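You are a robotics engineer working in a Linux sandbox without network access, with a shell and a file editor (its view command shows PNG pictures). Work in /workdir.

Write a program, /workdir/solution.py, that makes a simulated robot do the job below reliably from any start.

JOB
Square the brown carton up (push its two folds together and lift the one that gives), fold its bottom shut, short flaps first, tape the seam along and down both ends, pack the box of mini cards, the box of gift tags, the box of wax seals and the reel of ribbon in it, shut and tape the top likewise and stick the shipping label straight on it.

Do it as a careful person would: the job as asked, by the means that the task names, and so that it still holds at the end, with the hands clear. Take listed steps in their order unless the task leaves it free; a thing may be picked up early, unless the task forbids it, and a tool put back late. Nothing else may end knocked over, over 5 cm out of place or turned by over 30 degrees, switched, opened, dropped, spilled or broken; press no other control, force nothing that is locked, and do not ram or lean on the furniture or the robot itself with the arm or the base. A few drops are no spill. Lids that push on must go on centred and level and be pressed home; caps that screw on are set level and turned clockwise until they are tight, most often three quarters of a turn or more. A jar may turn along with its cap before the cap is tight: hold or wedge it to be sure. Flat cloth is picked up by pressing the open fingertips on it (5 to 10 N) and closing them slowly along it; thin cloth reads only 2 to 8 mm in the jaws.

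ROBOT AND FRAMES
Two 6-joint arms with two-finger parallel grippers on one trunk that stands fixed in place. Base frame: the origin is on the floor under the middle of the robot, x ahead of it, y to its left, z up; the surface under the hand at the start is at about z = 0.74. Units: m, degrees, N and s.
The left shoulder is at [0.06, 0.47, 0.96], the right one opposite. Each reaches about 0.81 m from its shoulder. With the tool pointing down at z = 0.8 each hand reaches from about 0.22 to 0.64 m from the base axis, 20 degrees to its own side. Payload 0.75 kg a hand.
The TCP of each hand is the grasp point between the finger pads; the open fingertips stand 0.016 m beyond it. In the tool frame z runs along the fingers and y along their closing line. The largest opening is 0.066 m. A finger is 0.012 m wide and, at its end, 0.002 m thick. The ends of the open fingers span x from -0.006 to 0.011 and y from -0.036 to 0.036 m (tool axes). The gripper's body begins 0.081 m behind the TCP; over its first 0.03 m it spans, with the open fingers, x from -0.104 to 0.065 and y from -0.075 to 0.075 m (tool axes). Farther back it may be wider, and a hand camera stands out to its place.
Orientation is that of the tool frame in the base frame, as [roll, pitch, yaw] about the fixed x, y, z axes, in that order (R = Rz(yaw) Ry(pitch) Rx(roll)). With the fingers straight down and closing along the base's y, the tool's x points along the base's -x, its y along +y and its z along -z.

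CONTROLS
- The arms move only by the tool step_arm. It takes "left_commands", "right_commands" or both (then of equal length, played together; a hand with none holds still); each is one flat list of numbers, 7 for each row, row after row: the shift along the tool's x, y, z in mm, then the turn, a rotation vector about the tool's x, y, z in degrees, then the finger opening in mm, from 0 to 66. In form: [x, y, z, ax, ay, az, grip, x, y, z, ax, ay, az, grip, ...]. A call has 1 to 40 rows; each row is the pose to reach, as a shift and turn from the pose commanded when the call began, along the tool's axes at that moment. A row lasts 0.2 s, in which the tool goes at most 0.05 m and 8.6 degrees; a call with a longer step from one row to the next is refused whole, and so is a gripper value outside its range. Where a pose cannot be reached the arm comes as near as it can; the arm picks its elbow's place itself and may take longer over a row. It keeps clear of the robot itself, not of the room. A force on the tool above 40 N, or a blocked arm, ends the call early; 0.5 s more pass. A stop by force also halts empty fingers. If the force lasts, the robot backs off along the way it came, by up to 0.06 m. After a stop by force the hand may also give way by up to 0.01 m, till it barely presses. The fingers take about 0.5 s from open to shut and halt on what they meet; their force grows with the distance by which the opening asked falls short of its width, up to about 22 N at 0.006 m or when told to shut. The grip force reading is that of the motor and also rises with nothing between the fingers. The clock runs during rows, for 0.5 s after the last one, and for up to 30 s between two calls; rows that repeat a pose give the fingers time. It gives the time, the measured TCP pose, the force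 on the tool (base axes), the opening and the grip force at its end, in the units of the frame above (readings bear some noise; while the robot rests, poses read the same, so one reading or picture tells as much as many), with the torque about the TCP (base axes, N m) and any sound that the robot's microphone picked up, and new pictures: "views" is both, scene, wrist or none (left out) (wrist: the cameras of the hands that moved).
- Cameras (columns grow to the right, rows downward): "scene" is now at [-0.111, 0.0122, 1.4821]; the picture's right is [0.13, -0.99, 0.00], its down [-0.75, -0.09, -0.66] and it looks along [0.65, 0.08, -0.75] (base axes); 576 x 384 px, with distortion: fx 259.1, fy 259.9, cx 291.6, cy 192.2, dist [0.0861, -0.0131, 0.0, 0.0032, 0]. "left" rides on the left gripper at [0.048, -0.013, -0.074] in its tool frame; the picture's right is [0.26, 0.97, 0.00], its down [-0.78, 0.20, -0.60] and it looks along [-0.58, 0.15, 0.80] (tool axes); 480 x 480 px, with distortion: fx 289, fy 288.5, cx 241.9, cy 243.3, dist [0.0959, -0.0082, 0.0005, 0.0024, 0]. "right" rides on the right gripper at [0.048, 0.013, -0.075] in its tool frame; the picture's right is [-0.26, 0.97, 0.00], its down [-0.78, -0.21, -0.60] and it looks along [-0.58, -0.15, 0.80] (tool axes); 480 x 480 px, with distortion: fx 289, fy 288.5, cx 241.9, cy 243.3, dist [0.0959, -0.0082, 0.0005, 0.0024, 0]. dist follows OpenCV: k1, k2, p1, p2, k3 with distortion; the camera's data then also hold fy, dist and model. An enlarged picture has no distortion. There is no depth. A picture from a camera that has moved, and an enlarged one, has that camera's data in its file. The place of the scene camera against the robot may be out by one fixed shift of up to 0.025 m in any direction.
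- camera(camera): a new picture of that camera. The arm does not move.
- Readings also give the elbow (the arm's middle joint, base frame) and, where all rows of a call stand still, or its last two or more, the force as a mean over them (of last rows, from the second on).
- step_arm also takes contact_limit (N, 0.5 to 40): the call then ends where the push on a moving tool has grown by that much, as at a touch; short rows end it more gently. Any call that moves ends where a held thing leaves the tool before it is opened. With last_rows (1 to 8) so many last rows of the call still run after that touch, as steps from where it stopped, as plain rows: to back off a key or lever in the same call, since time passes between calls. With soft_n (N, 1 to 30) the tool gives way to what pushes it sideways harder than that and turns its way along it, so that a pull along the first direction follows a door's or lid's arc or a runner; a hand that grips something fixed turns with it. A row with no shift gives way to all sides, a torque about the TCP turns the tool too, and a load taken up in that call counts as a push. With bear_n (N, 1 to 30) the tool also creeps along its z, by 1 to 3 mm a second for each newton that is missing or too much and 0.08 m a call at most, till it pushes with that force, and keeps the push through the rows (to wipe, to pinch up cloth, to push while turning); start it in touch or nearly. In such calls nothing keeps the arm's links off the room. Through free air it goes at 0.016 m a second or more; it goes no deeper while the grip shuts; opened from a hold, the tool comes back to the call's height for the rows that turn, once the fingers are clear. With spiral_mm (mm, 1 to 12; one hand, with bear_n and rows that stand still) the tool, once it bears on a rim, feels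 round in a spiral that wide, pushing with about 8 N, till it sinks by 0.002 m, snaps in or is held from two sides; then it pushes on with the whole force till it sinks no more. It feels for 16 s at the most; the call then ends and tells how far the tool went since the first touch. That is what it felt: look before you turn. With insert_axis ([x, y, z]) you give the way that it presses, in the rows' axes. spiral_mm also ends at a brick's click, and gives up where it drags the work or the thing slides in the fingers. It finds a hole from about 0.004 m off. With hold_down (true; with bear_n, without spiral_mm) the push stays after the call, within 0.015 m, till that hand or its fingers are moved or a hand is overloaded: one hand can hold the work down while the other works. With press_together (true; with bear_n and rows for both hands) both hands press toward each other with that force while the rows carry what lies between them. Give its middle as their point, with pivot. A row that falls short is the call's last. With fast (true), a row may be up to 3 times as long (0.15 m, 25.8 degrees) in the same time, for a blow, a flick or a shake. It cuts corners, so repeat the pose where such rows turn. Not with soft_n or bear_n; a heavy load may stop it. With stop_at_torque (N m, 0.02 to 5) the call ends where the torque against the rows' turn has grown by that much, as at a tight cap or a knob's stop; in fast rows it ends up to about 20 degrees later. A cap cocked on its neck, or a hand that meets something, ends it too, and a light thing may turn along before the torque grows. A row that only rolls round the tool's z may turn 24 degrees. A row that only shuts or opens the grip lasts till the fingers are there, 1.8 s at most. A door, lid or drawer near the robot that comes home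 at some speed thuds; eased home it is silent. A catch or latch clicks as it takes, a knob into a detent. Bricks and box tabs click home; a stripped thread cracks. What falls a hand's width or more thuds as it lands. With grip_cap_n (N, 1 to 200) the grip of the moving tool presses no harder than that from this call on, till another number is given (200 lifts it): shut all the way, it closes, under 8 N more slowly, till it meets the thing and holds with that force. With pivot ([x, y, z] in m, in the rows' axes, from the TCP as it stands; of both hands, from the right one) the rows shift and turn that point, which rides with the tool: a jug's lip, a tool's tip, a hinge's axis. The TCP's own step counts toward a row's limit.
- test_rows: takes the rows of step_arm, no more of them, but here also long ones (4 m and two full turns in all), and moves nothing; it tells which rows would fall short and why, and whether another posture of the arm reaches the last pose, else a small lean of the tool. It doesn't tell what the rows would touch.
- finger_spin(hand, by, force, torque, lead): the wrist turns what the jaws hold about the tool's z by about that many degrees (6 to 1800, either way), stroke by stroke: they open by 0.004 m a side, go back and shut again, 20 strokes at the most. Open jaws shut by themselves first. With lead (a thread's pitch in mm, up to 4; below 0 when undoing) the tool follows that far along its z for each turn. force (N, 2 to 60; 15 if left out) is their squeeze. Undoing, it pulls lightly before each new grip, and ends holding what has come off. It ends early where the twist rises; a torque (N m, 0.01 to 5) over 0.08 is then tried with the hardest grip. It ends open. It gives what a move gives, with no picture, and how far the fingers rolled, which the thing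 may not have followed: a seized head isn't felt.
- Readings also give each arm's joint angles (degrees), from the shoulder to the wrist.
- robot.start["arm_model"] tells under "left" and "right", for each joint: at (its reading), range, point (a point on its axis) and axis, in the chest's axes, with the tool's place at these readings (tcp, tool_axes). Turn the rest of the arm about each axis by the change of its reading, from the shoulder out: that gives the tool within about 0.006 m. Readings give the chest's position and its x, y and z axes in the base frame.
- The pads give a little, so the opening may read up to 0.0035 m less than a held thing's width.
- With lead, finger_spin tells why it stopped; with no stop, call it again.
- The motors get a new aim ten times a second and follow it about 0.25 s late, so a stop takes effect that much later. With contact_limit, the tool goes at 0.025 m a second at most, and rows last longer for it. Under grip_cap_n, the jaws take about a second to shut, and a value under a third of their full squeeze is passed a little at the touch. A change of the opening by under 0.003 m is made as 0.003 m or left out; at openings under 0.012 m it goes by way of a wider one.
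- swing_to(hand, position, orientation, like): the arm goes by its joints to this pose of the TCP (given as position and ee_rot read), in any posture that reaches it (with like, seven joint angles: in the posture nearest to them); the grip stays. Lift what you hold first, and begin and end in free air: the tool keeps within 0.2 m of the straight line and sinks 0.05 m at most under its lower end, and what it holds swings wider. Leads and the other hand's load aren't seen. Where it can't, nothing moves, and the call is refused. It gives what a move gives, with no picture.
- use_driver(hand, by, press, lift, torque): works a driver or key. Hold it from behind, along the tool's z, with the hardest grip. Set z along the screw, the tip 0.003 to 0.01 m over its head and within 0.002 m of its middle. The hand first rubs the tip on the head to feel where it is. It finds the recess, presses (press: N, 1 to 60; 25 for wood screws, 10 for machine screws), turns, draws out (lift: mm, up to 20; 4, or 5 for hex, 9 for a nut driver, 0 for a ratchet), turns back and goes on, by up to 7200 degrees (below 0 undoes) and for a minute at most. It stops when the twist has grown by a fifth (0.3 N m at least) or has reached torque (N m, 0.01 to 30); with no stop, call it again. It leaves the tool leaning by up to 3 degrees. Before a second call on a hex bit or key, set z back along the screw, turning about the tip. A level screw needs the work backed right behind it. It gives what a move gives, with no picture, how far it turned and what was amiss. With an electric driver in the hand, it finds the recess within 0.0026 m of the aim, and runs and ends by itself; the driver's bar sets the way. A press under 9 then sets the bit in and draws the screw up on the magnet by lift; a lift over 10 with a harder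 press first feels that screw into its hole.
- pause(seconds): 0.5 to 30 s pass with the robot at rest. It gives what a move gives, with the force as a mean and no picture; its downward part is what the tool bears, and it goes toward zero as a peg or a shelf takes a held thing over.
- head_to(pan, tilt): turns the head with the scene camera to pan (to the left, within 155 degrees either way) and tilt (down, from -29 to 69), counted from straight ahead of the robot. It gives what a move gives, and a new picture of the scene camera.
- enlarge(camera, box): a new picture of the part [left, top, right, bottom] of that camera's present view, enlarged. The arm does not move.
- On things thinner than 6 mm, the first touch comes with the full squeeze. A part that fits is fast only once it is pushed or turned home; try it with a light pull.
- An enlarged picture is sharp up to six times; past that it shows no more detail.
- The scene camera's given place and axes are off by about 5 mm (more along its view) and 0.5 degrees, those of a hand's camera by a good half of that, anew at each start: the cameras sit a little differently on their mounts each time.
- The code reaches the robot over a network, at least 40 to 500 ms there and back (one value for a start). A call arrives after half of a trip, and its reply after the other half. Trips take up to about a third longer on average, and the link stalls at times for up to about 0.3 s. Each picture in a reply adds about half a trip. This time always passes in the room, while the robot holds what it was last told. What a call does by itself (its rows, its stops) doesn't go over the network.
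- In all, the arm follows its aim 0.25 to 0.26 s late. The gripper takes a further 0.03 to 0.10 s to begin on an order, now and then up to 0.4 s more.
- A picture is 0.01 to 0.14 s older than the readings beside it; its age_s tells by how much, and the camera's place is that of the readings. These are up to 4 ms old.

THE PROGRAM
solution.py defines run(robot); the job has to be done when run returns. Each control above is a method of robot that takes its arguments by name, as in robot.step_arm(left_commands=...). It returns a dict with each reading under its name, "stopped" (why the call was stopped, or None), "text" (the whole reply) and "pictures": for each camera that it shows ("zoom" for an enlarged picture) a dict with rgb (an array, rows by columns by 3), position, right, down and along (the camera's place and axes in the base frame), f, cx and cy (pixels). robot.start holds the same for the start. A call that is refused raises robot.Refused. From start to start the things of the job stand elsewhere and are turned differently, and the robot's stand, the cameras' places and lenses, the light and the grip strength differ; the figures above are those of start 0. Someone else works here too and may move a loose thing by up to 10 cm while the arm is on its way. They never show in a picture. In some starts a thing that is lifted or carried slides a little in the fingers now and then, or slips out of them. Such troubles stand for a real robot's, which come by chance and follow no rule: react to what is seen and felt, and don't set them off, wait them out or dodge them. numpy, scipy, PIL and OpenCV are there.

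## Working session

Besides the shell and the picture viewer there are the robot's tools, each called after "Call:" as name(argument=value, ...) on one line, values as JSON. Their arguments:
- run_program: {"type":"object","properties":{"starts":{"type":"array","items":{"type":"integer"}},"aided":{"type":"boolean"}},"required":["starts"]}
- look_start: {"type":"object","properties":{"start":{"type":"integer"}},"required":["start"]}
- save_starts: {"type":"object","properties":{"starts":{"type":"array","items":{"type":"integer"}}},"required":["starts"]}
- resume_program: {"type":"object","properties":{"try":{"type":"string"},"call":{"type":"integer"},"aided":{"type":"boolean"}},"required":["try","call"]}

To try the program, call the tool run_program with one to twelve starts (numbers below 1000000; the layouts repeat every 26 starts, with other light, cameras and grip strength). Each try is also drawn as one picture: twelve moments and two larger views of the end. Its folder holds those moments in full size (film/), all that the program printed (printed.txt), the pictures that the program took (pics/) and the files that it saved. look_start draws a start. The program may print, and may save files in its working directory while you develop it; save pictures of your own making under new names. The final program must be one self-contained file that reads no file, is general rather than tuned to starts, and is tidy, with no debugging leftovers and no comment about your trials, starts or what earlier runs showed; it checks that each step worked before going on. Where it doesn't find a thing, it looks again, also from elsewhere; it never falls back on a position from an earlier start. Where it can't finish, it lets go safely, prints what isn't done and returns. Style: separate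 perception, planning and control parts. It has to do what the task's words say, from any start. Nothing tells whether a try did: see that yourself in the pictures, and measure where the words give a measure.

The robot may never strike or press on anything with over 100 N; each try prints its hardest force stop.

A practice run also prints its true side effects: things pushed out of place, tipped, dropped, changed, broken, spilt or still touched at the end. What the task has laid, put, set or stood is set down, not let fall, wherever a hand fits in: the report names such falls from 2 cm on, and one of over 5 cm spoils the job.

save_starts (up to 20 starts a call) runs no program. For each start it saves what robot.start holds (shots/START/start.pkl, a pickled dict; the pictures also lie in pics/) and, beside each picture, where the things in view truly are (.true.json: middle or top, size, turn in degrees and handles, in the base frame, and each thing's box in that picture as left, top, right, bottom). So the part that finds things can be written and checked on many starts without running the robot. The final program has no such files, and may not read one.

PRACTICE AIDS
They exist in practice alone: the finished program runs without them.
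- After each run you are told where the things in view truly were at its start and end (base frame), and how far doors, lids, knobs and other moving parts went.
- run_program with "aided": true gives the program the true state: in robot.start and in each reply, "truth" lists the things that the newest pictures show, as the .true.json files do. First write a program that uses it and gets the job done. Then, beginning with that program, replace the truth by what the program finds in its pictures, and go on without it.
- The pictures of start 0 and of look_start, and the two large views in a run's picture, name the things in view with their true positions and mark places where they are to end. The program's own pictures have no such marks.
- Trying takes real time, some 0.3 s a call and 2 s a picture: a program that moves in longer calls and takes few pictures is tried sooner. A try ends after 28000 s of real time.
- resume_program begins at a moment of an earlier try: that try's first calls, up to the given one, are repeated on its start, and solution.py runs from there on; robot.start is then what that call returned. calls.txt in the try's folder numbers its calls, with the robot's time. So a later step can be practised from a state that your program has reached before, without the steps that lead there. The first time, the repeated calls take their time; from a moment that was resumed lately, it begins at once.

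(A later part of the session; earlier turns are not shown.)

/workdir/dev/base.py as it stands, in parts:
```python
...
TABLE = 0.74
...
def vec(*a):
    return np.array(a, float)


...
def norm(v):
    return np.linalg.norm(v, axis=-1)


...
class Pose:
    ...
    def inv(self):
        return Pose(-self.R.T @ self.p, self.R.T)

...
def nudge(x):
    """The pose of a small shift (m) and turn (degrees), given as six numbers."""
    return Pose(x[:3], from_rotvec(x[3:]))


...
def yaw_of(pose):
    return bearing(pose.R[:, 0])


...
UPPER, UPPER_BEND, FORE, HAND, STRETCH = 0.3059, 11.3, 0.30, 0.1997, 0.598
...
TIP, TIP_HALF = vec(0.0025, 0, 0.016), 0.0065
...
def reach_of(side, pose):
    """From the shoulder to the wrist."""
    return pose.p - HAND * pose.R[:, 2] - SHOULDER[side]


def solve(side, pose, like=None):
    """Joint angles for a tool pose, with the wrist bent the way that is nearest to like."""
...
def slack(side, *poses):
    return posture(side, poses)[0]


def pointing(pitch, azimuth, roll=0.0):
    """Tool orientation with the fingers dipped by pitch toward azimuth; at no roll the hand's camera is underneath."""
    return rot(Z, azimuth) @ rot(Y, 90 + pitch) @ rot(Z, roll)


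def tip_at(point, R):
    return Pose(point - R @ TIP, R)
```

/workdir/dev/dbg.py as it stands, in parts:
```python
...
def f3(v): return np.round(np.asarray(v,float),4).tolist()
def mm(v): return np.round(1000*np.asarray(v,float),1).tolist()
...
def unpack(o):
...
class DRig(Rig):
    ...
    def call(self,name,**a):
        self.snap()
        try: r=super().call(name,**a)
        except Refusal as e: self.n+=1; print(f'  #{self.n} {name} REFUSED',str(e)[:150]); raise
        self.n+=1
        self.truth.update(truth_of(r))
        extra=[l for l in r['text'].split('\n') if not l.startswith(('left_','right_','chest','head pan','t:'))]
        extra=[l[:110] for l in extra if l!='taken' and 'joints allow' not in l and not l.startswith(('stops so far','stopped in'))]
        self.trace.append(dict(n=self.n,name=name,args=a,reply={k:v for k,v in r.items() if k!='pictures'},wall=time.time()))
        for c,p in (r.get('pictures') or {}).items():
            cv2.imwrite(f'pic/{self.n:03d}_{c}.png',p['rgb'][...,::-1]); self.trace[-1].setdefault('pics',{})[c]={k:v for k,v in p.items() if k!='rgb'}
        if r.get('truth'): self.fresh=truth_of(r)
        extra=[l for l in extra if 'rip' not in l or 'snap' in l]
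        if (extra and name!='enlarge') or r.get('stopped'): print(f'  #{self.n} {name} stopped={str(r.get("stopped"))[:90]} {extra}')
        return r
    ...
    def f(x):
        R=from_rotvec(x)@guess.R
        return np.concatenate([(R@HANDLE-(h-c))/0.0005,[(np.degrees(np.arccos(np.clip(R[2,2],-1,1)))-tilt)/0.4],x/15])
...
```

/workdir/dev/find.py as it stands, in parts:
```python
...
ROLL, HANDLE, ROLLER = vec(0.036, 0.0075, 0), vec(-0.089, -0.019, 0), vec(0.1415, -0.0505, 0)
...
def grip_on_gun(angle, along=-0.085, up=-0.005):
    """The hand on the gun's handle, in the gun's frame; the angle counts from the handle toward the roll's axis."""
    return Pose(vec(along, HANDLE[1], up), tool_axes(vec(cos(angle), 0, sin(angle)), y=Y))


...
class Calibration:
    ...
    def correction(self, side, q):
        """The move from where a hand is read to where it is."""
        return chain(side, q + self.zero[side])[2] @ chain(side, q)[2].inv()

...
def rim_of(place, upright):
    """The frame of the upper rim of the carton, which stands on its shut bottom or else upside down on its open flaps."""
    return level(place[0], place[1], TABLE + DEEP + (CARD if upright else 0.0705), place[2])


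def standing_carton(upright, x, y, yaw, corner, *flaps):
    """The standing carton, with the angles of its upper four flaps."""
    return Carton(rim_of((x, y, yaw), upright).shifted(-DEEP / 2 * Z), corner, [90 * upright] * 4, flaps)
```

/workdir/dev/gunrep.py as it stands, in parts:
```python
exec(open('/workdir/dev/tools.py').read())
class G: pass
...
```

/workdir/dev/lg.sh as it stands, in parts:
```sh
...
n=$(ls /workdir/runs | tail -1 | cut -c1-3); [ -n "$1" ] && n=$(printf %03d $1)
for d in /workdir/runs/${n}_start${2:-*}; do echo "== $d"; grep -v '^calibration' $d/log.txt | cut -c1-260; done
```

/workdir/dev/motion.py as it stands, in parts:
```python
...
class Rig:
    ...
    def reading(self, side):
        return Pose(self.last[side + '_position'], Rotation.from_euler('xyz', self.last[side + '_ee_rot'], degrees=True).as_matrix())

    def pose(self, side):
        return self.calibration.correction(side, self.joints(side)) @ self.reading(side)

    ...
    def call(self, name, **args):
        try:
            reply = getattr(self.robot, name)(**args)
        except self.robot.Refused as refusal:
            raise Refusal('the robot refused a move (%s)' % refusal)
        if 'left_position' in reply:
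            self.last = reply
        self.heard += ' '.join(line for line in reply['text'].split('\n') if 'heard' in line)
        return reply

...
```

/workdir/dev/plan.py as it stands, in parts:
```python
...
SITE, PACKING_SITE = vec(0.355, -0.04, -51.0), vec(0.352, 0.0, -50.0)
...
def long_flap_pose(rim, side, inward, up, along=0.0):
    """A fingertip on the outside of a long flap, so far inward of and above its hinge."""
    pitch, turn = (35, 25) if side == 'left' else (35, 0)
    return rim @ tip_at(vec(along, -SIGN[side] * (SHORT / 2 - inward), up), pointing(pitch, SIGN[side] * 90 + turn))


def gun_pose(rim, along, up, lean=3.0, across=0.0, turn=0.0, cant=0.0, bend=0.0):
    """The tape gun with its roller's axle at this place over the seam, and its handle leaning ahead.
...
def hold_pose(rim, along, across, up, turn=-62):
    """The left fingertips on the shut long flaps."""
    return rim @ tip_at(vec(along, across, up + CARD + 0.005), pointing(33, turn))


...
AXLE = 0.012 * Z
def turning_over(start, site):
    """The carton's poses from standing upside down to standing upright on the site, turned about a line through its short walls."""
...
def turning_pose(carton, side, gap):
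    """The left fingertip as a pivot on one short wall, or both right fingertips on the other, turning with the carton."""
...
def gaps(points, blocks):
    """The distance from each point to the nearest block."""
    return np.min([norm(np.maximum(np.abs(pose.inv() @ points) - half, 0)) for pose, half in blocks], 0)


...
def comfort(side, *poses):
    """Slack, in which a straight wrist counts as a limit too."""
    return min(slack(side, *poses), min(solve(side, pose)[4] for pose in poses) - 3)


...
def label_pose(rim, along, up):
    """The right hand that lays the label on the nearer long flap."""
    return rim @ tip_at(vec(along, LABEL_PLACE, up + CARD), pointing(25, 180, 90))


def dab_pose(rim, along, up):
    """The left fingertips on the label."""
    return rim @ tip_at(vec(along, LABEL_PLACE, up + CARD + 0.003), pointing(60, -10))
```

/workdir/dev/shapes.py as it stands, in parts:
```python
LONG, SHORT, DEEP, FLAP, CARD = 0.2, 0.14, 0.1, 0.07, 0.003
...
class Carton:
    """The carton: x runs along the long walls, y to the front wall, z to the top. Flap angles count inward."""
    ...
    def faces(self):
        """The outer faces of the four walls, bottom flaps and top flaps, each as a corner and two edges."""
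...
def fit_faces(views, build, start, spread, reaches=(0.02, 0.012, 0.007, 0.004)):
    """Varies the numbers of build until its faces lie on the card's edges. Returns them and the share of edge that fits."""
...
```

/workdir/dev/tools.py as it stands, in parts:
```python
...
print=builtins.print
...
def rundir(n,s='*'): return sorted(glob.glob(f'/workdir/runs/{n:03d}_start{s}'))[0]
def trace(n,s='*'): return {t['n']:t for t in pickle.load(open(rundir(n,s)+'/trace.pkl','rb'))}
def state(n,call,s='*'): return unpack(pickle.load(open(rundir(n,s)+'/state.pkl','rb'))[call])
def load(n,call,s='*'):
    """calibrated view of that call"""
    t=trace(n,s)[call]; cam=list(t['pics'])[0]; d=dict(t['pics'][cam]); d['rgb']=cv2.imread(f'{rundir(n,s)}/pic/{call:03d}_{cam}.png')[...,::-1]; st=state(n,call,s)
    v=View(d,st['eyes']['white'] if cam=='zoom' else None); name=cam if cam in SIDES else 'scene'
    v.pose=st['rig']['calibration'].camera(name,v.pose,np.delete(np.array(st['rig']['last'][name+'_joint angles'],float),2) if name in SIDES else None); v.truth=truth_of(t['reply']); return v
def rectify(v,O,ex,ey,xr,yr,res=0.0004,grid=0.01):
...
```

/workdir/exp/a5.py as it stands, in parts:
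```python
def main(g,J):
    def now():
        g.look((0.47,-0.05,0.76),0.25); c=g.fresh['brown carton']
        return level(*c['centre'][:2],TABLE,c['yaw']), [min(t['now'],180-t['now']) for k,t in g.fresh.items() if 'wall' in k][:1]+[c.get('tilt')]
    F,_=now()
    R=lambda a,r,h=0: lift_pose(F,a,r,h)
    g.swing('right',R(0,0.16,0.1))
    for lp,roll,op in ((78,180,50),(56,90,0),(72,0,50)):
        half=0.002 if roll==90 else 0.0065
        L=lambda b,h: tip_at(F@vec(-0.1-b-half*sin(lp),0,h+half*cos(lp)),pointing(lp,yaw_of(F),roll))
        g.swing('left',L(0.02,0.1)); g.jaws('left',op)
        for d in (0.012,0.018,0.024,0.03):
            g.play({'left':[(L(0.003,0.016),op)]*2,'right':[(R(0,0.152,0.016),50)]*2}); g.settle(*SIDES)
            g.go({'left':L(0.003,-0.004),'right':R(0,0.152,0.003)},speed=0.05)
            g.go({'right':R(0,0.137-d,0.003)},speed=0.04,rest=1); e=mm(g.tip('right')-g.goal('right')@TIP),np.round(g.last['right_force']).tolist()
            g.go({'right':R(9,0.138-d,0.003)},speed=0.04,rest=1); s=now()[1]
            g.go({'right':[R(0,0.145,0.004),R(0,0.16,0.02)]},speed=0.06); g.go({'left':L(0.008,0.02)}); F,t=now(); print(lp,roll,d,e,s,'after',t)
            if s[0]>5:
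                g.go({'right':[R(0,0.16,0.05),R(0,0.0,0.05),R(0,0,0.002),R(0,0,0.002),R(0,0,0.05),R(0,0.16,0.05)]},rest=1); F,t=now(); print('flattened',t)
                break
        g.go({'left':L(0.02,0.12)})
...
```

View /workdir/out/m.png

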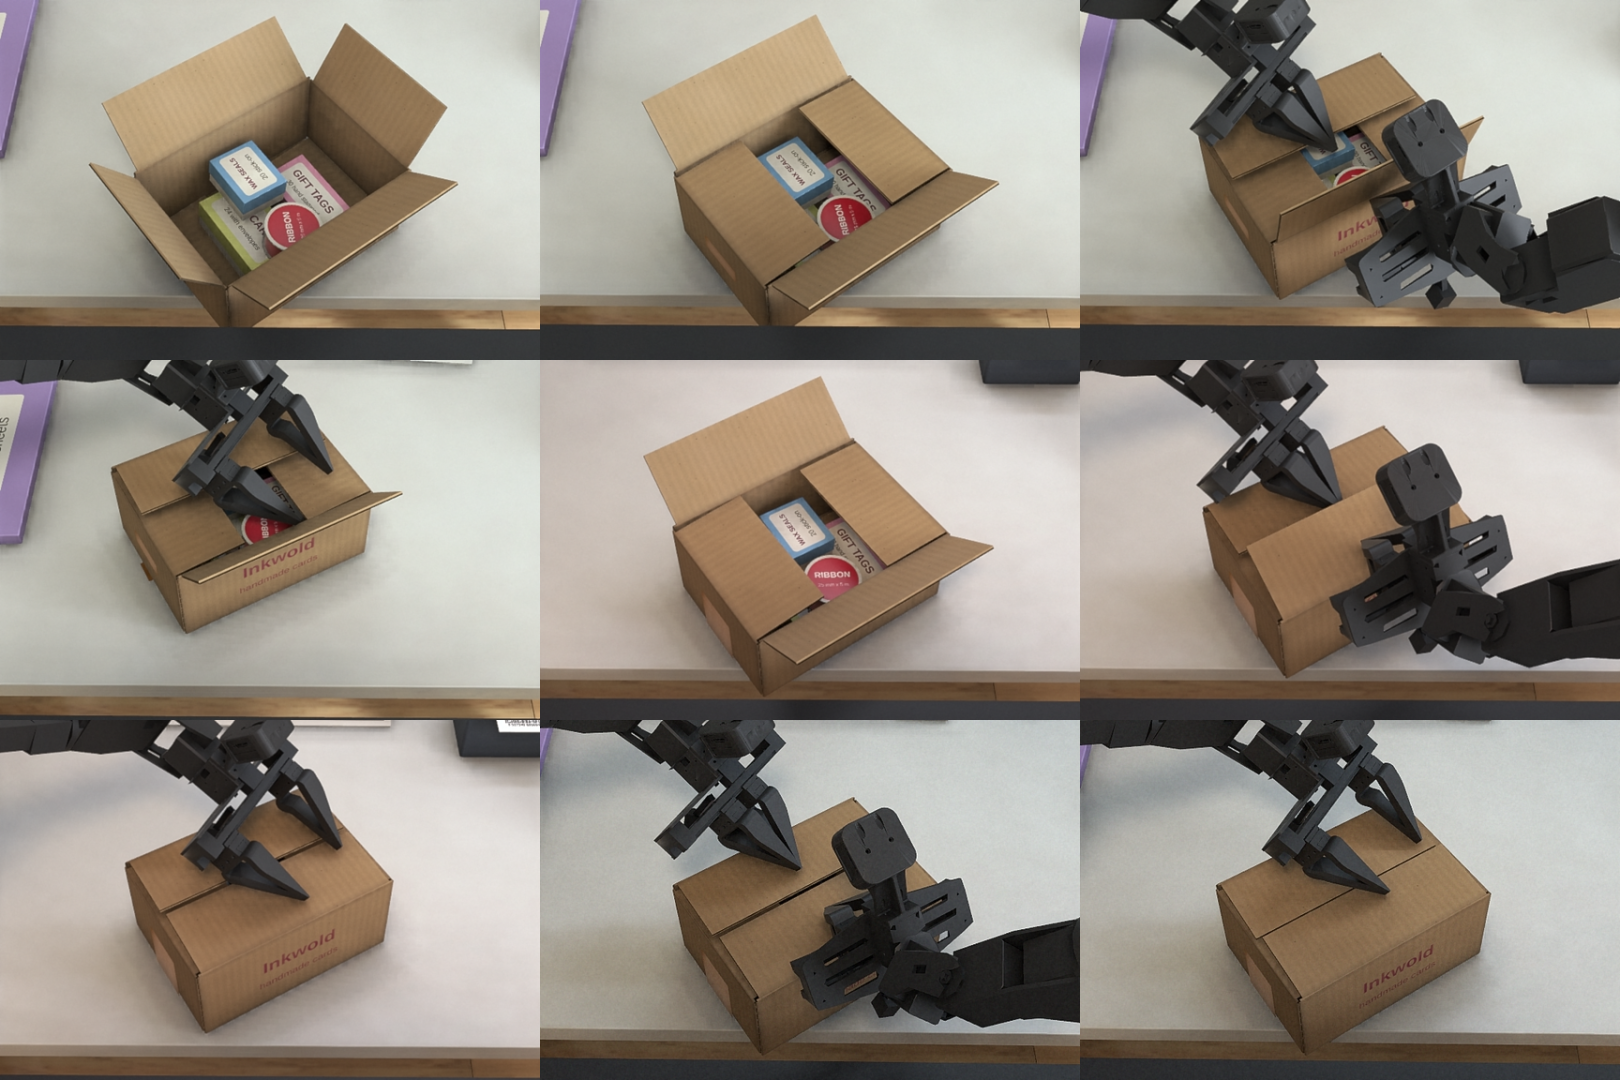

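```bash
cd /workdir; grep -n "ROLLER\b.*=\|^GUN\|^HANDLE\|def grip_on_gun" -A1 dev/shapes.py dev/find.py dev/camera.py| head -20; sed -n '/^def grip_on_gun/,/^def /p' dev/find.py; cat > /tmp/a.py <<'E'
exec(open('/workdir/dev/tools.py').read())
def tool(n,s,j,h):
    T=trace(n,s); st=state(n,j,s); r=T[j]['reply']; c=st['rig']['calibration']
    q=np.delete(np.array(r[h+'_joint angles']),2); return c.correction(h,q)@Pose(r[h+'_position'],Rotation.from_euler('xyz',r[h+'_ee_rot'],degrees=True).as_matrix()),q,r,st
for s,j in ((43,492),(38,455),(38,456)):
    P,q,r,st=tool(89,s,j,'right'); rim_=st['job']['rim']; G=P@grip_on_gun(42.5,-0.092,-0.009).inv()
    print(s,j,len(trace(89,s)[j]['args']['right_commands'])//7,'roller',mm(rim_.inv()@(G@ROLLER)),'roll abs',f3(G@ROLL),'tcp',f3(P.p),q.round(),r['right_force'],r['text'][:400].replace('\n','|')[-250:])
    print('   left', r['left_force'], r['left_position'], r['left_elbow'],r['right_elbow'])
grip=grip_on_gun(42.5,-0.092,-0.009)
for upright in (False,True):
    print('upright',upright,'rim z',rim_of((0,0,0),upright).p[2])
    for x,y,yaw in [(0.355,-0.04,-51),(0.352,0,-50),(0.336,0.012,-55),(0.34,-0.04,-51),(0.35,-0.06,-51),(0.35,-0.04,-45),(0.35,-0.06,-45),(0.35,-0.04,-58),(0.37,-0.06,-51),(0.35,-0.08,-51)]:
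        R=rim_of((x,y,yaw),upright)
        near=[gun_pose(R,*p)@grip for p in ((-0.15,0.05,3,-0.06),(-0.145,0.02,0,0,0,0),(-0.135,-0.056,0,0,0,0),(-0.104,-0.056,0,0,0,0,8),(-0.104,-0.012,0,0,0,0,8))]
        far=[gun_pose(R,*p)@grip for p in ((0.1,-0.01),(0.128,0.014,70),(0.094,-0.036,70),(0.1,-0.048,28),(0.16,0.08,3))]
        G=gun_pose(R,-0.135,-0.056,0,0,0,0)
        left=[hold_pose(R,0.045,-0.002,-0.028),hold_pose(R,0,0.055,-0.03,-75),long_flap_pose(R,'left',-0.07,0.03),long_flap_pose(R,'left',0.048,0)]
        print((x,y,yaw),'near',[int(round(1000*(STRETCH-norm(reach_of('right',p))))) for p in near],'far slack',round(slack('right',*far)),'left',[int(round(1000*(STRETCH-norm(reach_of('left',p))))) for p in left],'roll',f3(G@ROLL),'roller',f3(G@ROLLER))
E
python3 /tmp/a.py
```

```text
dev/find.py:7:ROLL, HANDLE, ROLLER = vec(0.036, 0.0075, 0), vec(-0.089, -0.019, 0), vec(0.1415, -0.0505, 0)
dev/find.py:8:GUN_HEIGHT, FEEDER_TOP = TABLE + 0.029, TABLE + 0.075
dev/find.py-9-
--
dev/find.py:107:def grip_on_gun(angle, along=-0.085, up=-0.005):
dev/find.py-108-    """The hand on the gun's handle, in the gun's frame; the angle counts from the handle toward the roll's axis."""
def grip_on_gun(angle, along=-0.085, up=-0.005):
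    """The hand on the gun's handle, in the gun's frame; the angle counts from the handle toward the roll's axis."""
    return Pose(vec(along, HANDLE[1], up), tool_axes(vec(cos(angle), 0, sin(angle)), y=Y))


def fit_held_gun(view, hand):
43 492 20 roller [-121.7, -9.2, -84.7] roll abs [0.2272, 0.1627, 0.8598] tcp [0.2348, 0.1456, 0.9895] [ 82.  45.  42. -31.  70.  51.] [-2.7, -23.4, -8.4] ft_grip_width: 0.0657|left_gripper_force: 0.0|left_joint angles: [40.3, 46.7, 0.0, 75.7, 73.5, 61.9, -113.7]|left_elbow: [0.2579, 0.3021, 1.1221]|right_position: [0.2388, 0.1431, 0.9874]|right_ee_rot: [-175.4, 38.2, -141.8]|right_force: [-2.7, -23.4,
   left [-2.2, 2.7, 0.7] [0.3818, -0.0243, 0.869] [0.2579, 0.3021, 1.1221] [0.093, -0.2181, 1.1289]
38 455 20 roller [-116.9, -8.9, -68.8] roll abs [0.2666, 0.1742, 0.8775] tcp [0.2716, 0.1519, 1.0065] [ 79.  51.  30. -29.  73.  45.] [-4.4, -21.2, -6.7] left_grip_width: 0.0656|left_gripper_force: 0.1|left_joint angles: [41.3, 48.4, 0.0, 72.9, 67.0, 63.0, -110.4]|left_elbow: [0.2581, 0.296, 1.1148]|right_position: [0.2778, 0.1501, 1.0017]|right_ee_rot: [-176.4, 39.2, -142.9]|right_force: [-4.4, -21.2
   left [-1.3, 0.6, 18.4] [0.3736, -0.0239, 0.8525] [0.2581, 0.296, 1.1148] [0.112, -0.206, 1.105]
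38 456 1 roller [-121.3, -5.7, -71.6] roll abs [0.2672, 0.1782, 0.8755] tcp [0.2734, 0.1545, 1.0042] [ 78.  51.  30. -28.  72.  44.] [-6.1, -32.0, -10.7] eft_grip_width: 0.0656|left_gripper_force: 0.1|left_joint angles: [41.3, 48.4, 0.0, 72.8, 67.0, 63.0, -110.3]|left_elbow: [0.2581, 0.296, 1.1148]|right_position: [0.2796, 0.1527, 0.9996]|right_ee_rot: [-177.4, 39.3, -143.1]|right_force: [-6.1, -32.0,
   left [-5.0, 3.8, 1.7] [0.3737, -0.0241, 0.8533] [0.2581, 0.296, 1.1148] [0.1137, -0.205, 1.104]
upright False rim z 0.9105
(0.355, -0.04, -51) near [22, 0, 47, 54, 30] far slack 40 left [49, 43, 39, 77] roll [0.2335, 0.11, 0.963] roller [0.27, 0.0649, 0.8575]
(0.352, 0, -50) near [-5, -29, 17, 23, 1] far slack 39 left [81, 73, 65, 107] roll [0.2279, 0.1478, 0.963] roller [0.2652, 0.1034, 0.8575]
(0.336, 0.012, -55) near [-31, -54, -9, -2, -23] far slack 10 left [87, 72, 58, 110] roll [0.2253, 0.1701, 0.963] roller [0.2586, 0.1226, 0.8575]
(0.34, -0.04, -51) near [22, 1, 49, 56, 32] far slack 42 left [60, 55, 52, 88] roll [0.2185, 0.11, 0.963] roller [0.255, 0.0649, 0.8575]
(0.35, -0.06, -51) near [37, 16, 65, 71, 47] far slack 40 left [39, 35, 34, 67] roll [0.2285, 0.09, 0.963] roller [0.265, 0.0449, 0.8575]
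(0.35, -0.04, -45) near [42, 19, 68, 73, 49] far slack 32 left [69, 72, 75, 100] roll [0.2135, 0.0965, 0.963] roller [0.2545, 0.0555, 0.8575]
(0.35, -0.06, -45) near [56, 35, 84, 90, 65] far slack 32 left [55, 59, 65, 86] roll [0.2135, 0.0765, 0.963] roller [0.2545, 0.0355, 0.8575]
(0.35, -0.04, -58) near [-2, -22, 25, 32, 9] far slack 9 left [33, 19, 7, 57] roll [0.2477, 0.1237, 0.963] roller [0.2785, 0.0745, 0.8575]
(0.37, -0.06, -51) near [35, 14, 62, 68, 44] far slack 37 left [25, 19, 17, 52] roll [0.2485, 0.09, 0.963] roller [0.285, 0.0449, 0.8575]
(0.35, -0.08, -51) near [51, 32, 82, 88, 63] far slack 38 left [24, 22, 23, 53] roll [0.2285, 0.07, 0.963] roller [0.265, 0.0249, 0.8575]
upright True rim z 0.843
(0.355, -0.04, -51) near [64, 37, 78, 85, 65] far slack 33 left [51, 45, 48, 82] roll [0.2335, 0.11, 0.8955] roller [0.27, 0.0649, 0.79]
(0.352, 0, -50) near [36, 7, 46, 52, 34] far slack 32 left [83, 74, 74, 113] roll [0.2279, 0.1478, 0.8955] roller [0.2652, 0.1034, 0.79]
(0.336, 0.012, -55) near [8, -20, 19, 26, 9] far slack 14 left [89, 74, 68, 116] roll [0.2253, 0.1701, 0.8955] roller [0.2586, 0.1226, 0.79]
(0.34, -0.04, -51) near [65, 39, 80, 87, 67] far slack 35 left [62, 57, 61, 93] roll [0.2185, 0.11, 0.8955] roller [0.255, 0.0649, 0.79]
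(0.35, -0.06, -51) near [81, 55, 97, 103, 83] far slack 33 left [41, 37, 42, 73] roll [0.2285, 0.09, 0.8955] roller [0.265, 0.0449, 0.79]
(0.35, -0.04, -45) near [86, 58, 100, 106, 85] far slack 26 left [71, 73, 84, 106] roll [0.2135, 0.0965, 0.8955] roller [0.2545, 0.0555, 0.79]
(0.35, -0.06, -45) near [102, 75, 118, 123, 102] far slack 26 left [57, 61, 75, 92] roll [0.2135, 0.0765, 0.8955] roller [0.2545, 0.0355, 0.79]
(0.35, -0.04, -58) near [39, 14, 54, 62, 43] far slack 12 left [35, 21, 16, 62] roll [0.2477, 0.1237, 0.8955] roller [0.2785, 0.0745, 0.79]
(0.37, -0.06, -51) near [79, 52, 93, 100, 80] far slack 30 left [26, 21, 25, 58] roll [0.2485, 0.09, 0.8955] roller [0.285, 0.0449, 0.79]
(0.35, -0.08, -51) near [96, 71, 115, 121, 100] far slack 33 left [26, 24, 32, 59] roll [0.2285, 0.07, 0.8955] roller [0.265, 0.0249, 0.79]
```

```bash
cd /workdir; cat > /tmp/a.py <<'E'
exec(open('/workdir/dev/tools.py').read())
def show(n,s,js,h='right'):
    T=trace(n,s); S=pickle.load(open(rundir(n,s)+'/state.pkl','rb'))
    for j in js:
        r=T[j]['reply']; st=unpack(S[j-1]); a=st['rig']['arm'][h]
        c=np.array(T[j]['args'].get(h+'_commands',[0]*7)).reshape(-1,7); sent=a.sent@nudge(np.r_[c[-1,:3]/1000,c[-1,3:6]])
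        print(s,j,T[j]['name'],len(c),'t',r['t'],'sent',f3(sent.p),solve(h,sent).round(1),'read',r[h+'_position'],np.delete(r[h+'_joint angles'],2),'F',r[h+'_force'],'T',r[h+'_ft_torque'],'trim',mm(a.trim.p))
        print('      ',[l[:260] for l in r['text'].split('\n') if not l.startswith(('left_','right_','chest','head pan','t:'))])
show(89,43,[490,492]); show(89,38,[455,456])
L=open(rundir(89,43)+'/log.txt').read(); print(L[L.index('=== tape '):L.index('=== turn')][-1900:])
E
python3 /tmp/a.py
```

```text
43 490 step_arm 6 t 829.9 sent [0.427, -0.3189, 1.1478] [  7.2 -13.3  98.7  34.9  65.5 -55.4] read [0.4261, -0.3215, 1.1379] [  7.  -13.   99.7  34.5  65.5 -55.9] F [-11.3, -1.9, -12.4] T [0.07, -0.31, -0.14] trim [4.2, 1.2, 3.4]
       ["right joints allow a turn about the tool's z of: [230.0, -120.0]"]
43 492 step_arm 20 t 835.2 sent [0.2424, 0.1392, 1.0436] [ 82.3  39.2  44.3 -32.6  67.4  52.2] read [0.2388, 0.1431, 0.9874] [ 82.5  45.1  42.1 -31.2  69.7  50.8] F [-2.7, -23.4, -8.4] T [0.24, -0.18, 0.18] trim [4.2, 1.2, 3.4]
       ["right joints allow a turn about the tool's z of: [120.0, -220.0]", 'stops so far: 1, the hardest at 40 N', 'stopped in row 20 (right hand): the force on the tool passed its limit at 40 N (the readings are from after the stop); the commanded pose is now the measured one']
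38 455 step_arm 20 t 757.1 sent [0.2824, 0.1505, 1.02] [ 78.5  48.9  30.  -29.9  71.9  45.3] read [0.2778, 0.1501, 1.0017] [ 78.8  50.6  29.5 -29.1  73.2  44.7] F [-4.4, -21.2, -6.7] T [-0.34, 0.26, -0.09] trim [4.2, -0.3, 5.8]
       ["right joints allow a turn about the tool's z of: [130.0, -220.0]"]
38 456 step_arm 1 t 758.3 sent [0.2821, 0.1489, 1.0594] [ 78.3  45.5  30.  -29.3  70.9  45.8] read [0.2796, 0.1527, 0.9996] [ 78.5  50.8  29.5 -28.4  72.2  44.5] F [-6.1, -32.0, -10.7] T [0.18, -0.21, 0.1] trim [6.2, 10.4, 21.8]
       ["right joints allow a turn about the tool's z of: [130.0, -220.0]", 'stops so far: 1, the hardest at 40 N', 'stopped in row 1 (right hand): the force on the tool passed its limit at 40 N (the readings are from after the stop); the commanded pose is now the measured one']
=== tape from call 217 t=377.0
#218 standing [0.3547, -0.0349] [-48.1, 91.9, -0.3, 87.2, 0.6, 95.1] 0.82 [np.float64(0.82), np.float64(0.63), np.float64(0.66)] TRUE 0.3552 -0.0355 -48.7 88.1 lb=89.5 rb=89.3
#226 standing [0.3527, -0.033] [-47.7, 93.0, 85.6, 92.0, 86.0, 92.0] 0.48  TRUE 0.3528 -0.0353 -48.7 87.3 bb=86.5 fb=90.3 ft=3.2 lb=90.1 rb=90.1
#232 standing [0.3537, -0.033] [-48.5, 92.0, 90.2, 92.0, 89.9, 92.0] 0.7  TRUE 0.3539 -0.0344 -48.7 87.2 bb=89.8 fb=90.4 lb=90.1 rb=90.3
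gun 0.94 [0.4505, -0.4252] -6.9
#244 grip 0.68 [35.4046 -0.0894 -0.0057]
#246 grip 0.69 [44.3375 -0.089  -0.0074]
#248 grip 0.62 [44.1334 -0.0899 -0.0063]
#254 in 8 kin roller [-94.4, -5.2, -45.9] w 0.0229 F [8.0, -12.0, -10.0] carton [353.9, -34.4] -48.7 bb=90.0 bt=0.1 fb=90.4 ft=2.0 TRUE roller [-111.1, -3.3, -52.3] beta -0.7 side 0.0 turn -2.3
#258 in 12 kin roller [-88.1, -7.1, -43.0] w 0.0236 F [9.0, -14.0, -12.0] carton [353.9, -34.4] -48.7 bb=90.0 bt=-0.0 fb=90.3 ft=2.1 TRUE roller [-112.4, -1.9, -53.8] beta -1.3 side -0.0 turn -0.4
#264 top kin roller [-59.1, -0.7, 18.6] w 0.0218 F [-10.0, 11.0, 14.0] carton [353.9, -34.4] -48.7 bb=90.1 bt=-0.0 fb=90.4 ft=2.1 TRUE roller [-56.7, 1.1, 11.5] beta 3.3 side 2.0 turn 5.6
#273 down kin roller [105.6, -2.8, -29.6] w 0.0243 F [7.0, -1.0, 1.0] carton [355.9, -33.4] -48.7 bb=90.4 bt=1.8 fb=90.3 TRUE roller [118.0, -8.1, -66.3] beta 59.1 side 5.0 turn 7.3
  #275 step_arm stopped=None ['heard: snap']
#277 grip 0.47 [19.4455 -0.1012 -0.0005]
#288 standing [0.354, -0.0319] [-48.3, 92.5, 90.0, 92.0, 89.9, 92.0] 0.7 [np.float64(0.7), np.float64(0.57)] TRUE 0.3559 -0.0334 -48.7 87.2 fb=90.2 lb=90.2 rb=90.4
#292 leg 58.0
```

```bash
cd /workdir; sed -n '/^def standing_carton/,/^def /p;/^def rim_of/,/^def /p;/^def lying_carton/,/^def /p' dev/find.py; sed -n '/^def card_like/,/^def /p' dev/camera.py; sed -n '1,45p' dev/camera.py; cat > /tmp/a.py <<'E'
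exec(open('/workdir/dev/tools.py').read())
import re
def fit(v,J,flaps):
    return fit_faces([v], lambda x: standing_carton(J['upright'], *x).faces(), (*J['rim'].p[:2], yaw_of(J['rim']), 90, *flaps),(0.015, 0.015, 6, 5) + (10,) * 4, (0.03, 0.02, 0.012, 0.007, 0.004))
for s in (36,37,38,39,40,41,42,43,44,45):
    L=open(rundir(89,s)+'/log.txt').read()
    for tag in ('=== short ','=== short2 '):
        if tag not in L: continue
        ns=[int(x) for x in re.findall(r'#(\d+) standing',L[L.index(tag):])][1:3]; o=[]
        for n in ns:
            v=load(89,n,s); J=state(89,n,s)['job']; f=J['flaps']
            a,b=[fit(v,J,(f[0],46,f[2],k)) for k in (46,92)]
            o.append(f'{a[1]-b[1]:.2f} ({a[0][7]:.0f},{b[0][7]:.0f})')
        print(s,tag,o)
E
python3 /tmp/a.py
```

```text
def lying_carton(x, y, yaw, corner):
    """The opened carton lying on its front wall, whose middle is at x, y."""
    way = heading(yaw)
    middle = vec(x, y, TABLE + CARD) + SHORT / 2 * (cos(corner) * way + sin(corner) * Z)
    return Carton(Pose(middle, np.column_stack([way, -Z, np.cross(Z, way)])), corner)


def rim_of(place, upright):
def rim_of(place, upright):
    """The frame of the upper rim of the carton, which stands on its shut bottom or else upside down on its open flaps."""
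    return level(place[0], place[1], TABLE + DEEP + (CARD if upright else 0.0705), place[2])


def standing_carton(upright, x, y, yaw, corner, *flaps):
def standing_carton(upright, x, y, yaw, corner, *flaps):
    """The standing carton, with the angles of its upper four flaps."""
    return Carton(rim_of((x, y, yaw), upright).shifted(-DEEP / 2 * Z), corner, [90 * upright] * 4, flaps)


def card_like(colours):
    """How much each colour looks like brown card or the tape on it, from 0 to 1."""
    light, warm, tint = np.moveaxis(np.nan_to_num(colours), -1, 0)
    return ramp(warm, 0.12, 0.40) * ramp(np.abs(tint - 0.03), 0.16, 0.10) * ramp(light, -2.0, -1.6)


def table_like(colours):
class View:
    """A picture with its camera; light, warm and tint are its colours, counted from the table's white."""

    def __init__(self, picture, white=None):
        self.rgb = np.asarray(picture['rgb'])
        axes = np.column_stack([picture['right'], picture['down'], picture['along']])
        self.pose = Pose(picture['position'], Rotation.from_matrix(axes).as_matrix())
        self.K = np.array([[picture['f'], 0, picture['cx']], [0, picture.get('fy', picture['f']), picture['cy']], [0, 0, 1]])
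        self.dist = np.array(picture.get('dist', np.zeros(5)), float)
        r, g, b = cv2.split(np.log(cv2.GaussianBlur(self.rgb.astype(np.float32), (0, 0), 0.7) + 3))
        self.colours = np.dstack([(r + g + b) / 3, r - b, g - (r + b) / 2])
        self.white = self.table_white() if white is None else white
        self.colours -= self.white
        self.light, self.warm, self.tint = cv2.split(self.colours)

    def table_white(self):
        grid = np.stack(np.meshgrid(np.linspace(0.28, 0.7, 40), np.linspace(-0.45, 0.45, 60), [TABLE]), -1)
        seen = self.sample(self.colours, self.project(grid.reshape(-1, 3)))
        seen = seen[np.isfinite(seen[:, 0])]
        return np.median(seen[seen[:, 0] >= np.percentile(seen[:, 0], 60)], 0) if len(seen) > 20 else np.float32([5.3, 0, 0])

    @staticmethod
    def sample(image, pixels):
        px = np.asarray(pixels, np.float32)
        where = (px[..., 1].ravel(), px[..., 0].ravel())
        planes = [map_coordinates(p, where, order=1, cval=np.nan) for p in np.moveaxis(np.atleast_3d(image), 2, 0)]
        return np.stack(planes, -1).reshape(px.shape[:-1] + image.shape[2:])

    def project(self, points):
        P = self.pose.inv() @ np.asarray(points, float)
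        depth = np.maximum(P[..., 2], 1e-4)
        x, y = P[..., 0] / depth, P[..., 1] / depth
        k1, k2, p1, p2, k3 = self.dist
        r2 = np.minimum(x * x + y * y, 4.0)
        gain = 1 + r2 * (k1 + r2 * (k2 + r2 * k3))
        u = x * gain + 2 * p1 * x * y + p2 * (r2 + 2 * x * x)
        v = y * gain + p1 * (r2 + 2 * y * y) + 2 * p2 * x * y
        return np.stack([self.K[0, 0] * u + self.K[0, 2], self.K[1, 1] * v + self.K[1, 2]], -1)

    def rays(self, pixels):
        px = np.asarray(pixels, float)
        xy = cv2.undistortPoints(px.reshape(-1, 1, 2), self.K, self.dist).reshape(-1, 2)
        d = np.column_stack([xy, np.ones(len(xy))]) @ self.pose.R.T
        return (d / np.linalg.norm(d, axis=1, keepdims=True)).reshape(px.shape[:-1] + (3,))

36 === short  ['0.07 (45,88)', '-0.02 (45,94)']
37 === short  ['0.08 (42,89)', '0.00 (38,95)']
38 === short  ['0.10 (44,88)', '-0.02 (41,93)']
38 === short2  ['0.10 (45,96)', '-0.01 (47,89)']
39 === short  ['0.09 (44,90)', '0.03 (40,92)']
40 === short  ['0.08 (44,86)', '0.05 (46,94)']
41 === short  ['0.06 (42,90)', '-0.03 (41,93)']
42 === short  ['0.11 (46,89)', '0.01 (42,88)']
43 === short  ['0.09 (44,88)', '-0.00 (39,92)']
43 === short2  ['0.14 (45,97)', '-0.05 (48,88)']
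44 === short  ['0.09 (45,87)', '-0.00 (46,94)']
45 === short  ['0.09 (44,88)', '0.00 (39,94)']
45 === short2  ['0.14 (45,95)', '0.01 (46,91)']
```

```bash
cd /workdir; cat > /tmp/a.py <<'E'
exec(open('/workdir/dev/tools.py').read())
def balls(pose):
    b=np.array([(0.0025 - 0.007 * t, s * (0.002+0.012 * t), 0.013 - 0.09 * t, 0.003 + 0.015 * t) for t in np.linspace(0.3, 1, 6) for s in (1, -1)] + [(0.004, y, -0.095, 0.022) for y in (-0.058,0.058)] + [(-0.087, 0, -0.115, 0.026), (0.052, 0, -0.08, 0.018)])
    return pose@b[:,:3],b[:,3]
poses=turning_over(vec(0.36,-0.04,-48),PACKING_SITE)
for pitch,az in ((44,lambda y:y-36),(35,lambda y:np.interp(y,(-82,-48),(-96,-84))),(30,lambda y:np.interp(y,(-82,-48),(-96,-84))),(30,lambda y:y-14),(25,lambda y:y-14),(22,lambda y:y-10),(20,lambda y:y)):
    o=[];W=[]
    for C in poses:
        point = C @ (AXLE - (LONG / 2 + CARD) * X); R=pointing(pitch,az(yaw_of(C))); P=tip_at(point + TIP_HALF * R[:, 0], R); W.append(P)
        p,r=balls(P); g=gaps(p,[(C@Pose(0.035*Z),vec(0.103,0.073,0.087))])-r
        o.append([g[:12].min(),g[12:14].min(),g[14],g[15],(p[:,2]-r).min()-TABLE])
    q=[solve('left',P) for P in W]
    print(pitch,np.round(1000*np.min(o,0)),'slack',round(slack('left',*W)),'q4',[int(x[4]) for x in q[::3]],'q3',[int(x[3]) for x in q[::3]],'wrist x',round(min((P.p-HAND*P.R[:,2])[0] for P in W),3))
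o=[]
for C in poses:
    P=turning_pose(C,'right',0); b=np.array([(0.0025 - 0.007 * t, s * (0.034 + 0.012 * t), 0.013 - 0.09 * t, 0.003 + 0.015 * t) for t in np.linspace(0.3, 1, 6) for s in (1, -1)] + [(0.004, y, -0.095, 0.022) for y in (-0.058,0.058)] + [(-0.087, 0, -0.115, 0.026), (0.052, 0, -0.08, 0.018)])
    g=gaps(P@b[:,:3],[(C@Pose(0.035*Z),vec(0.103,0.073,0.087))])-b[:,3]; o.append([g[:12].min(),g[12:14].min(),g[14],g[15],((P@b[:,:3])[:,2]-b[:,3]).min()-TABLE])
print(np.round(1000*np.array(o)).astype(int).T)
print([round(1000*(Carton(C,87,[90]*4).faces()[:,0][:,2].min()-TABLE)) for C in poses])
E
python3 /tmp/a.py; ls runs | grep -E "^0(6[6-9]|7[0-9])" | tr '\n' ' '
```

```text
44 [ 9. 20. 12. 69. 72.] slack 36 q4 [22, 64, 65, 65, 64, 62, 61, 27] q3 [92, 52, 51, 52, 52, 53, 54, 100] wrist x 0.275
35 [11. 31. 33. 72. 55.] slack 41 q4 [31, 48, 49, 48, 48, 48, 47, 37] q3 [118, 78, 77, 77, 78, 81, 83, 120] wrist x 0.269
30 [12. 35. 39. 72. 46.] slack 39 q4 [37, 52, 52, 52, 52, 51, 51, 44] q3 [126, 85, 84, 84, 85, 87, 89, 126] wrist x 0.268
30 [18. 61. 45. 90. 46.] slack -3 q4 [32, 52, 52, 52, 52, 51, 51, 40] q3 [179, 85, 84, 84, 85, 87, 89, 170] wrist x 0.202
25 [19. 65. 55. 89. 36.] slack 37 q4 [41, 56, 56, 56, 56, 56, 56, 50] q3 [179, 91, 90, 90, 91, 93, 95, 171] wrist x 0.199
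22 [21. 72. 63. 90. 30.] slack 37 q4 [47, 56, 55, 56, 56, 56, 57, 56] q3 [-171, 99, 98, 98, 99, 101, 103, -179] wrist x 0.184
20 [22. 85. 69. 91. 26.] slack 5 q4 [51, 52, 51, 52, 52, 54, 55, 59] q3 [-151, 116, 115, 115, 116, 118, 120, -160] wrist x 0.155
[[ 21  21  21  21  22  22  23  23  24  24  23  23  23  23  22  21  21  20  19  18  18  18  18]
 [ 67  67  67  67  69  72  76  80  84  87  89  89  89  88  85  81  78  74  71  69  68  68  68]
 [136 136 136 136 136 136 136 134 130 124 116 105  94  82  71  60  52  46  41  38  38  38  38]
 [ 40  40  40  41  42  45  49  53  59  65  72  78  84  89  91  93  93  93  92  92  92  92  92]
 [ 98 125 130 132 130 126 121 112  99  83  72  67  68  71  79  90 101 104 106 106 101  96  70]]
[70, 97, 102, 94, 87, 82, 79, 73, 70, 68, 70, 74, 62, 49, 38, 31, 25, 23, 23, 25, 30, 25, -1]
066_start16 067_start16 068_start16 069_start16 070_start16 071_start16 072_start16 073_start16 074_start16 075_start16 076_start16 077_start16 078_start16 079_start16 
```

```bash
cd /workdir; cat > /tmp/a.py <<'E'
exec(open('/workdir/dev/tools.py').read())
grip=grip_on_gun(42.5,-0.092,-0.009)
for site in [(0.352,0,-50),(0.362,-0.046,-48),(0.372,-0.05,-50),(0.375,-0.055,-49),(0.39,-0.055,-54),(0.375,-0.07,-54),(0.375,-0.04,-54),(0.36,-0.055,-44)]:
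  for upright in (False,True):
    R=rim_of(site,upright)
    near=[gun_pose(R,*p)@grip for p in ((-0.145,0.02,0,0,0,0),(-0.135,-0.056,0,0,0,0))]
    far=[gun_pose(R,*p)@grip for p in ((0.1,-0.01),(0.128,0.014,70),(0.094,-0.036,70),(0.1,-0.048,28),(0.16,0.08,3))]
    left=[hold_pose(R,0.045,-0.002,-0.028),hold_pose(R,0,0.055,-0.03,-75),long_flap_pose(R,'left',-0.07,0.03),long_flap_pose(R,'left',-0.1,0.14),long_flap_pose(R,'left',0.048,0)]
    print(site,int(upright),'near',[int(round(1000*(STRETCH-norm(reach_of('right',p))))) for p in near],'horiz',round(norm(reach_of('right',near[1])[:2]),3),'far',round(slack('right',*far)),'left',[int(round(1000*(STRETCH-norm(reach_of('left',p))))) for p in left],'rollx',f3((gun_pose(R,-0.135,-0.056,0)@ROLL)[0]),
      'label',round(comfort('right',label_pose(R,0.014,0.07),label_pose(R,0.03,0.006),label_pose(R,0.13,0.08))),round(slack('left',dab_pose(R,-0.07,0.1),dab_pose(R,0.04,0))) )
E
python3 /tmp/a.py
```

```text
(0.352, 0, -50) 0 near [-29, 17] horiz 0.511 far 39 left [81, 73, 65, 20, 107] rollx 0.2279 label 28 39
(0.352, 0, -50) 1 near [7, 46] horiz 0.511 far 32 left [83, 74, 74, 42, 113] rollx 0.2279 label 24 34
(0.362, -0.046, -48) 0 near [13, 61] horiz 0.459 far 34 left [48, 46, 46, 5, 77] rollx 0.2329 label 21 29
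(0.362, -0.046, -48) 1 near [52, 93] horiz 0.459 far 28 left [50, 48, 55, 26, 83] rollx 0.2329 label 25 25
(0.372, -0.05, -50) 0 near [9, 56] horiz 0.465 far 35 left [33, 28, 25, -16, 61] rollx 0.2479 label 22 27
(0.372, -0.05, -50) 1 near [47, 88] horiz 0.465 far 29 left [35, 29, 34, 5, 66] rollx 0.2479 label 25 24
(0.375, -0.055, -49) 0 near [15, 63] horiz 0.457 far 33 left [30, 26, 25, -15, 59] rollx 0.2484 label 21 25
(0.375, -0.055, -49) 1 near [54, 95] horiz 0.457 far 27 left [32, 28, 34, 5, 64] rollx 0.2484 label 24 22
(0.39, -0.055, -54) 0 near [-3, 44] horiz 0.479 far 38 left [5, -6, -14, -55, 31] rollx 0.2766 label 25 24
(0.39, -0.055, -54) 1 near [34, 74] horiz 0.479 far 31 left [7, -4, -6, -35, 36] rollx 0.2766 label 25 21
(0.375, -0.07, -54) 0 near [11, 59] horiz 0.461 far 40 left [6, -3, -8, -48, 32] rollx 0.2616 label 25 22
(0.375, -0.07, -54) 1 near [49, 91] horiz 0.461 far 33 left [7, -1, 0, -29, 37] rollx 0.2616 label 28 19
(0.375, -0.04, -54) 0 near [-13, 34] horiz 0.491 far 40 left [26, 15, 6, -36, 52] rollx 0.2616 label 27 29
(0.375, -0.04, -54) 1 near [24, 64] horiz 0.491 far 33 left [28, 17, 15, -16, 57] rollx 0.2616 label 26 26
(0.36, -0.055, -44) 0 near [33, 82] horiz 0.435 far 28 left [54, 59, 65, 25, 86] rollx 0.2212 label 16 26
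(0.36, -0.055, -44) 1 near [73, 115] horiz 0.435 far 23 left [56, 60, 74, 47, 91] rollx 0.2212 label 22 23
```

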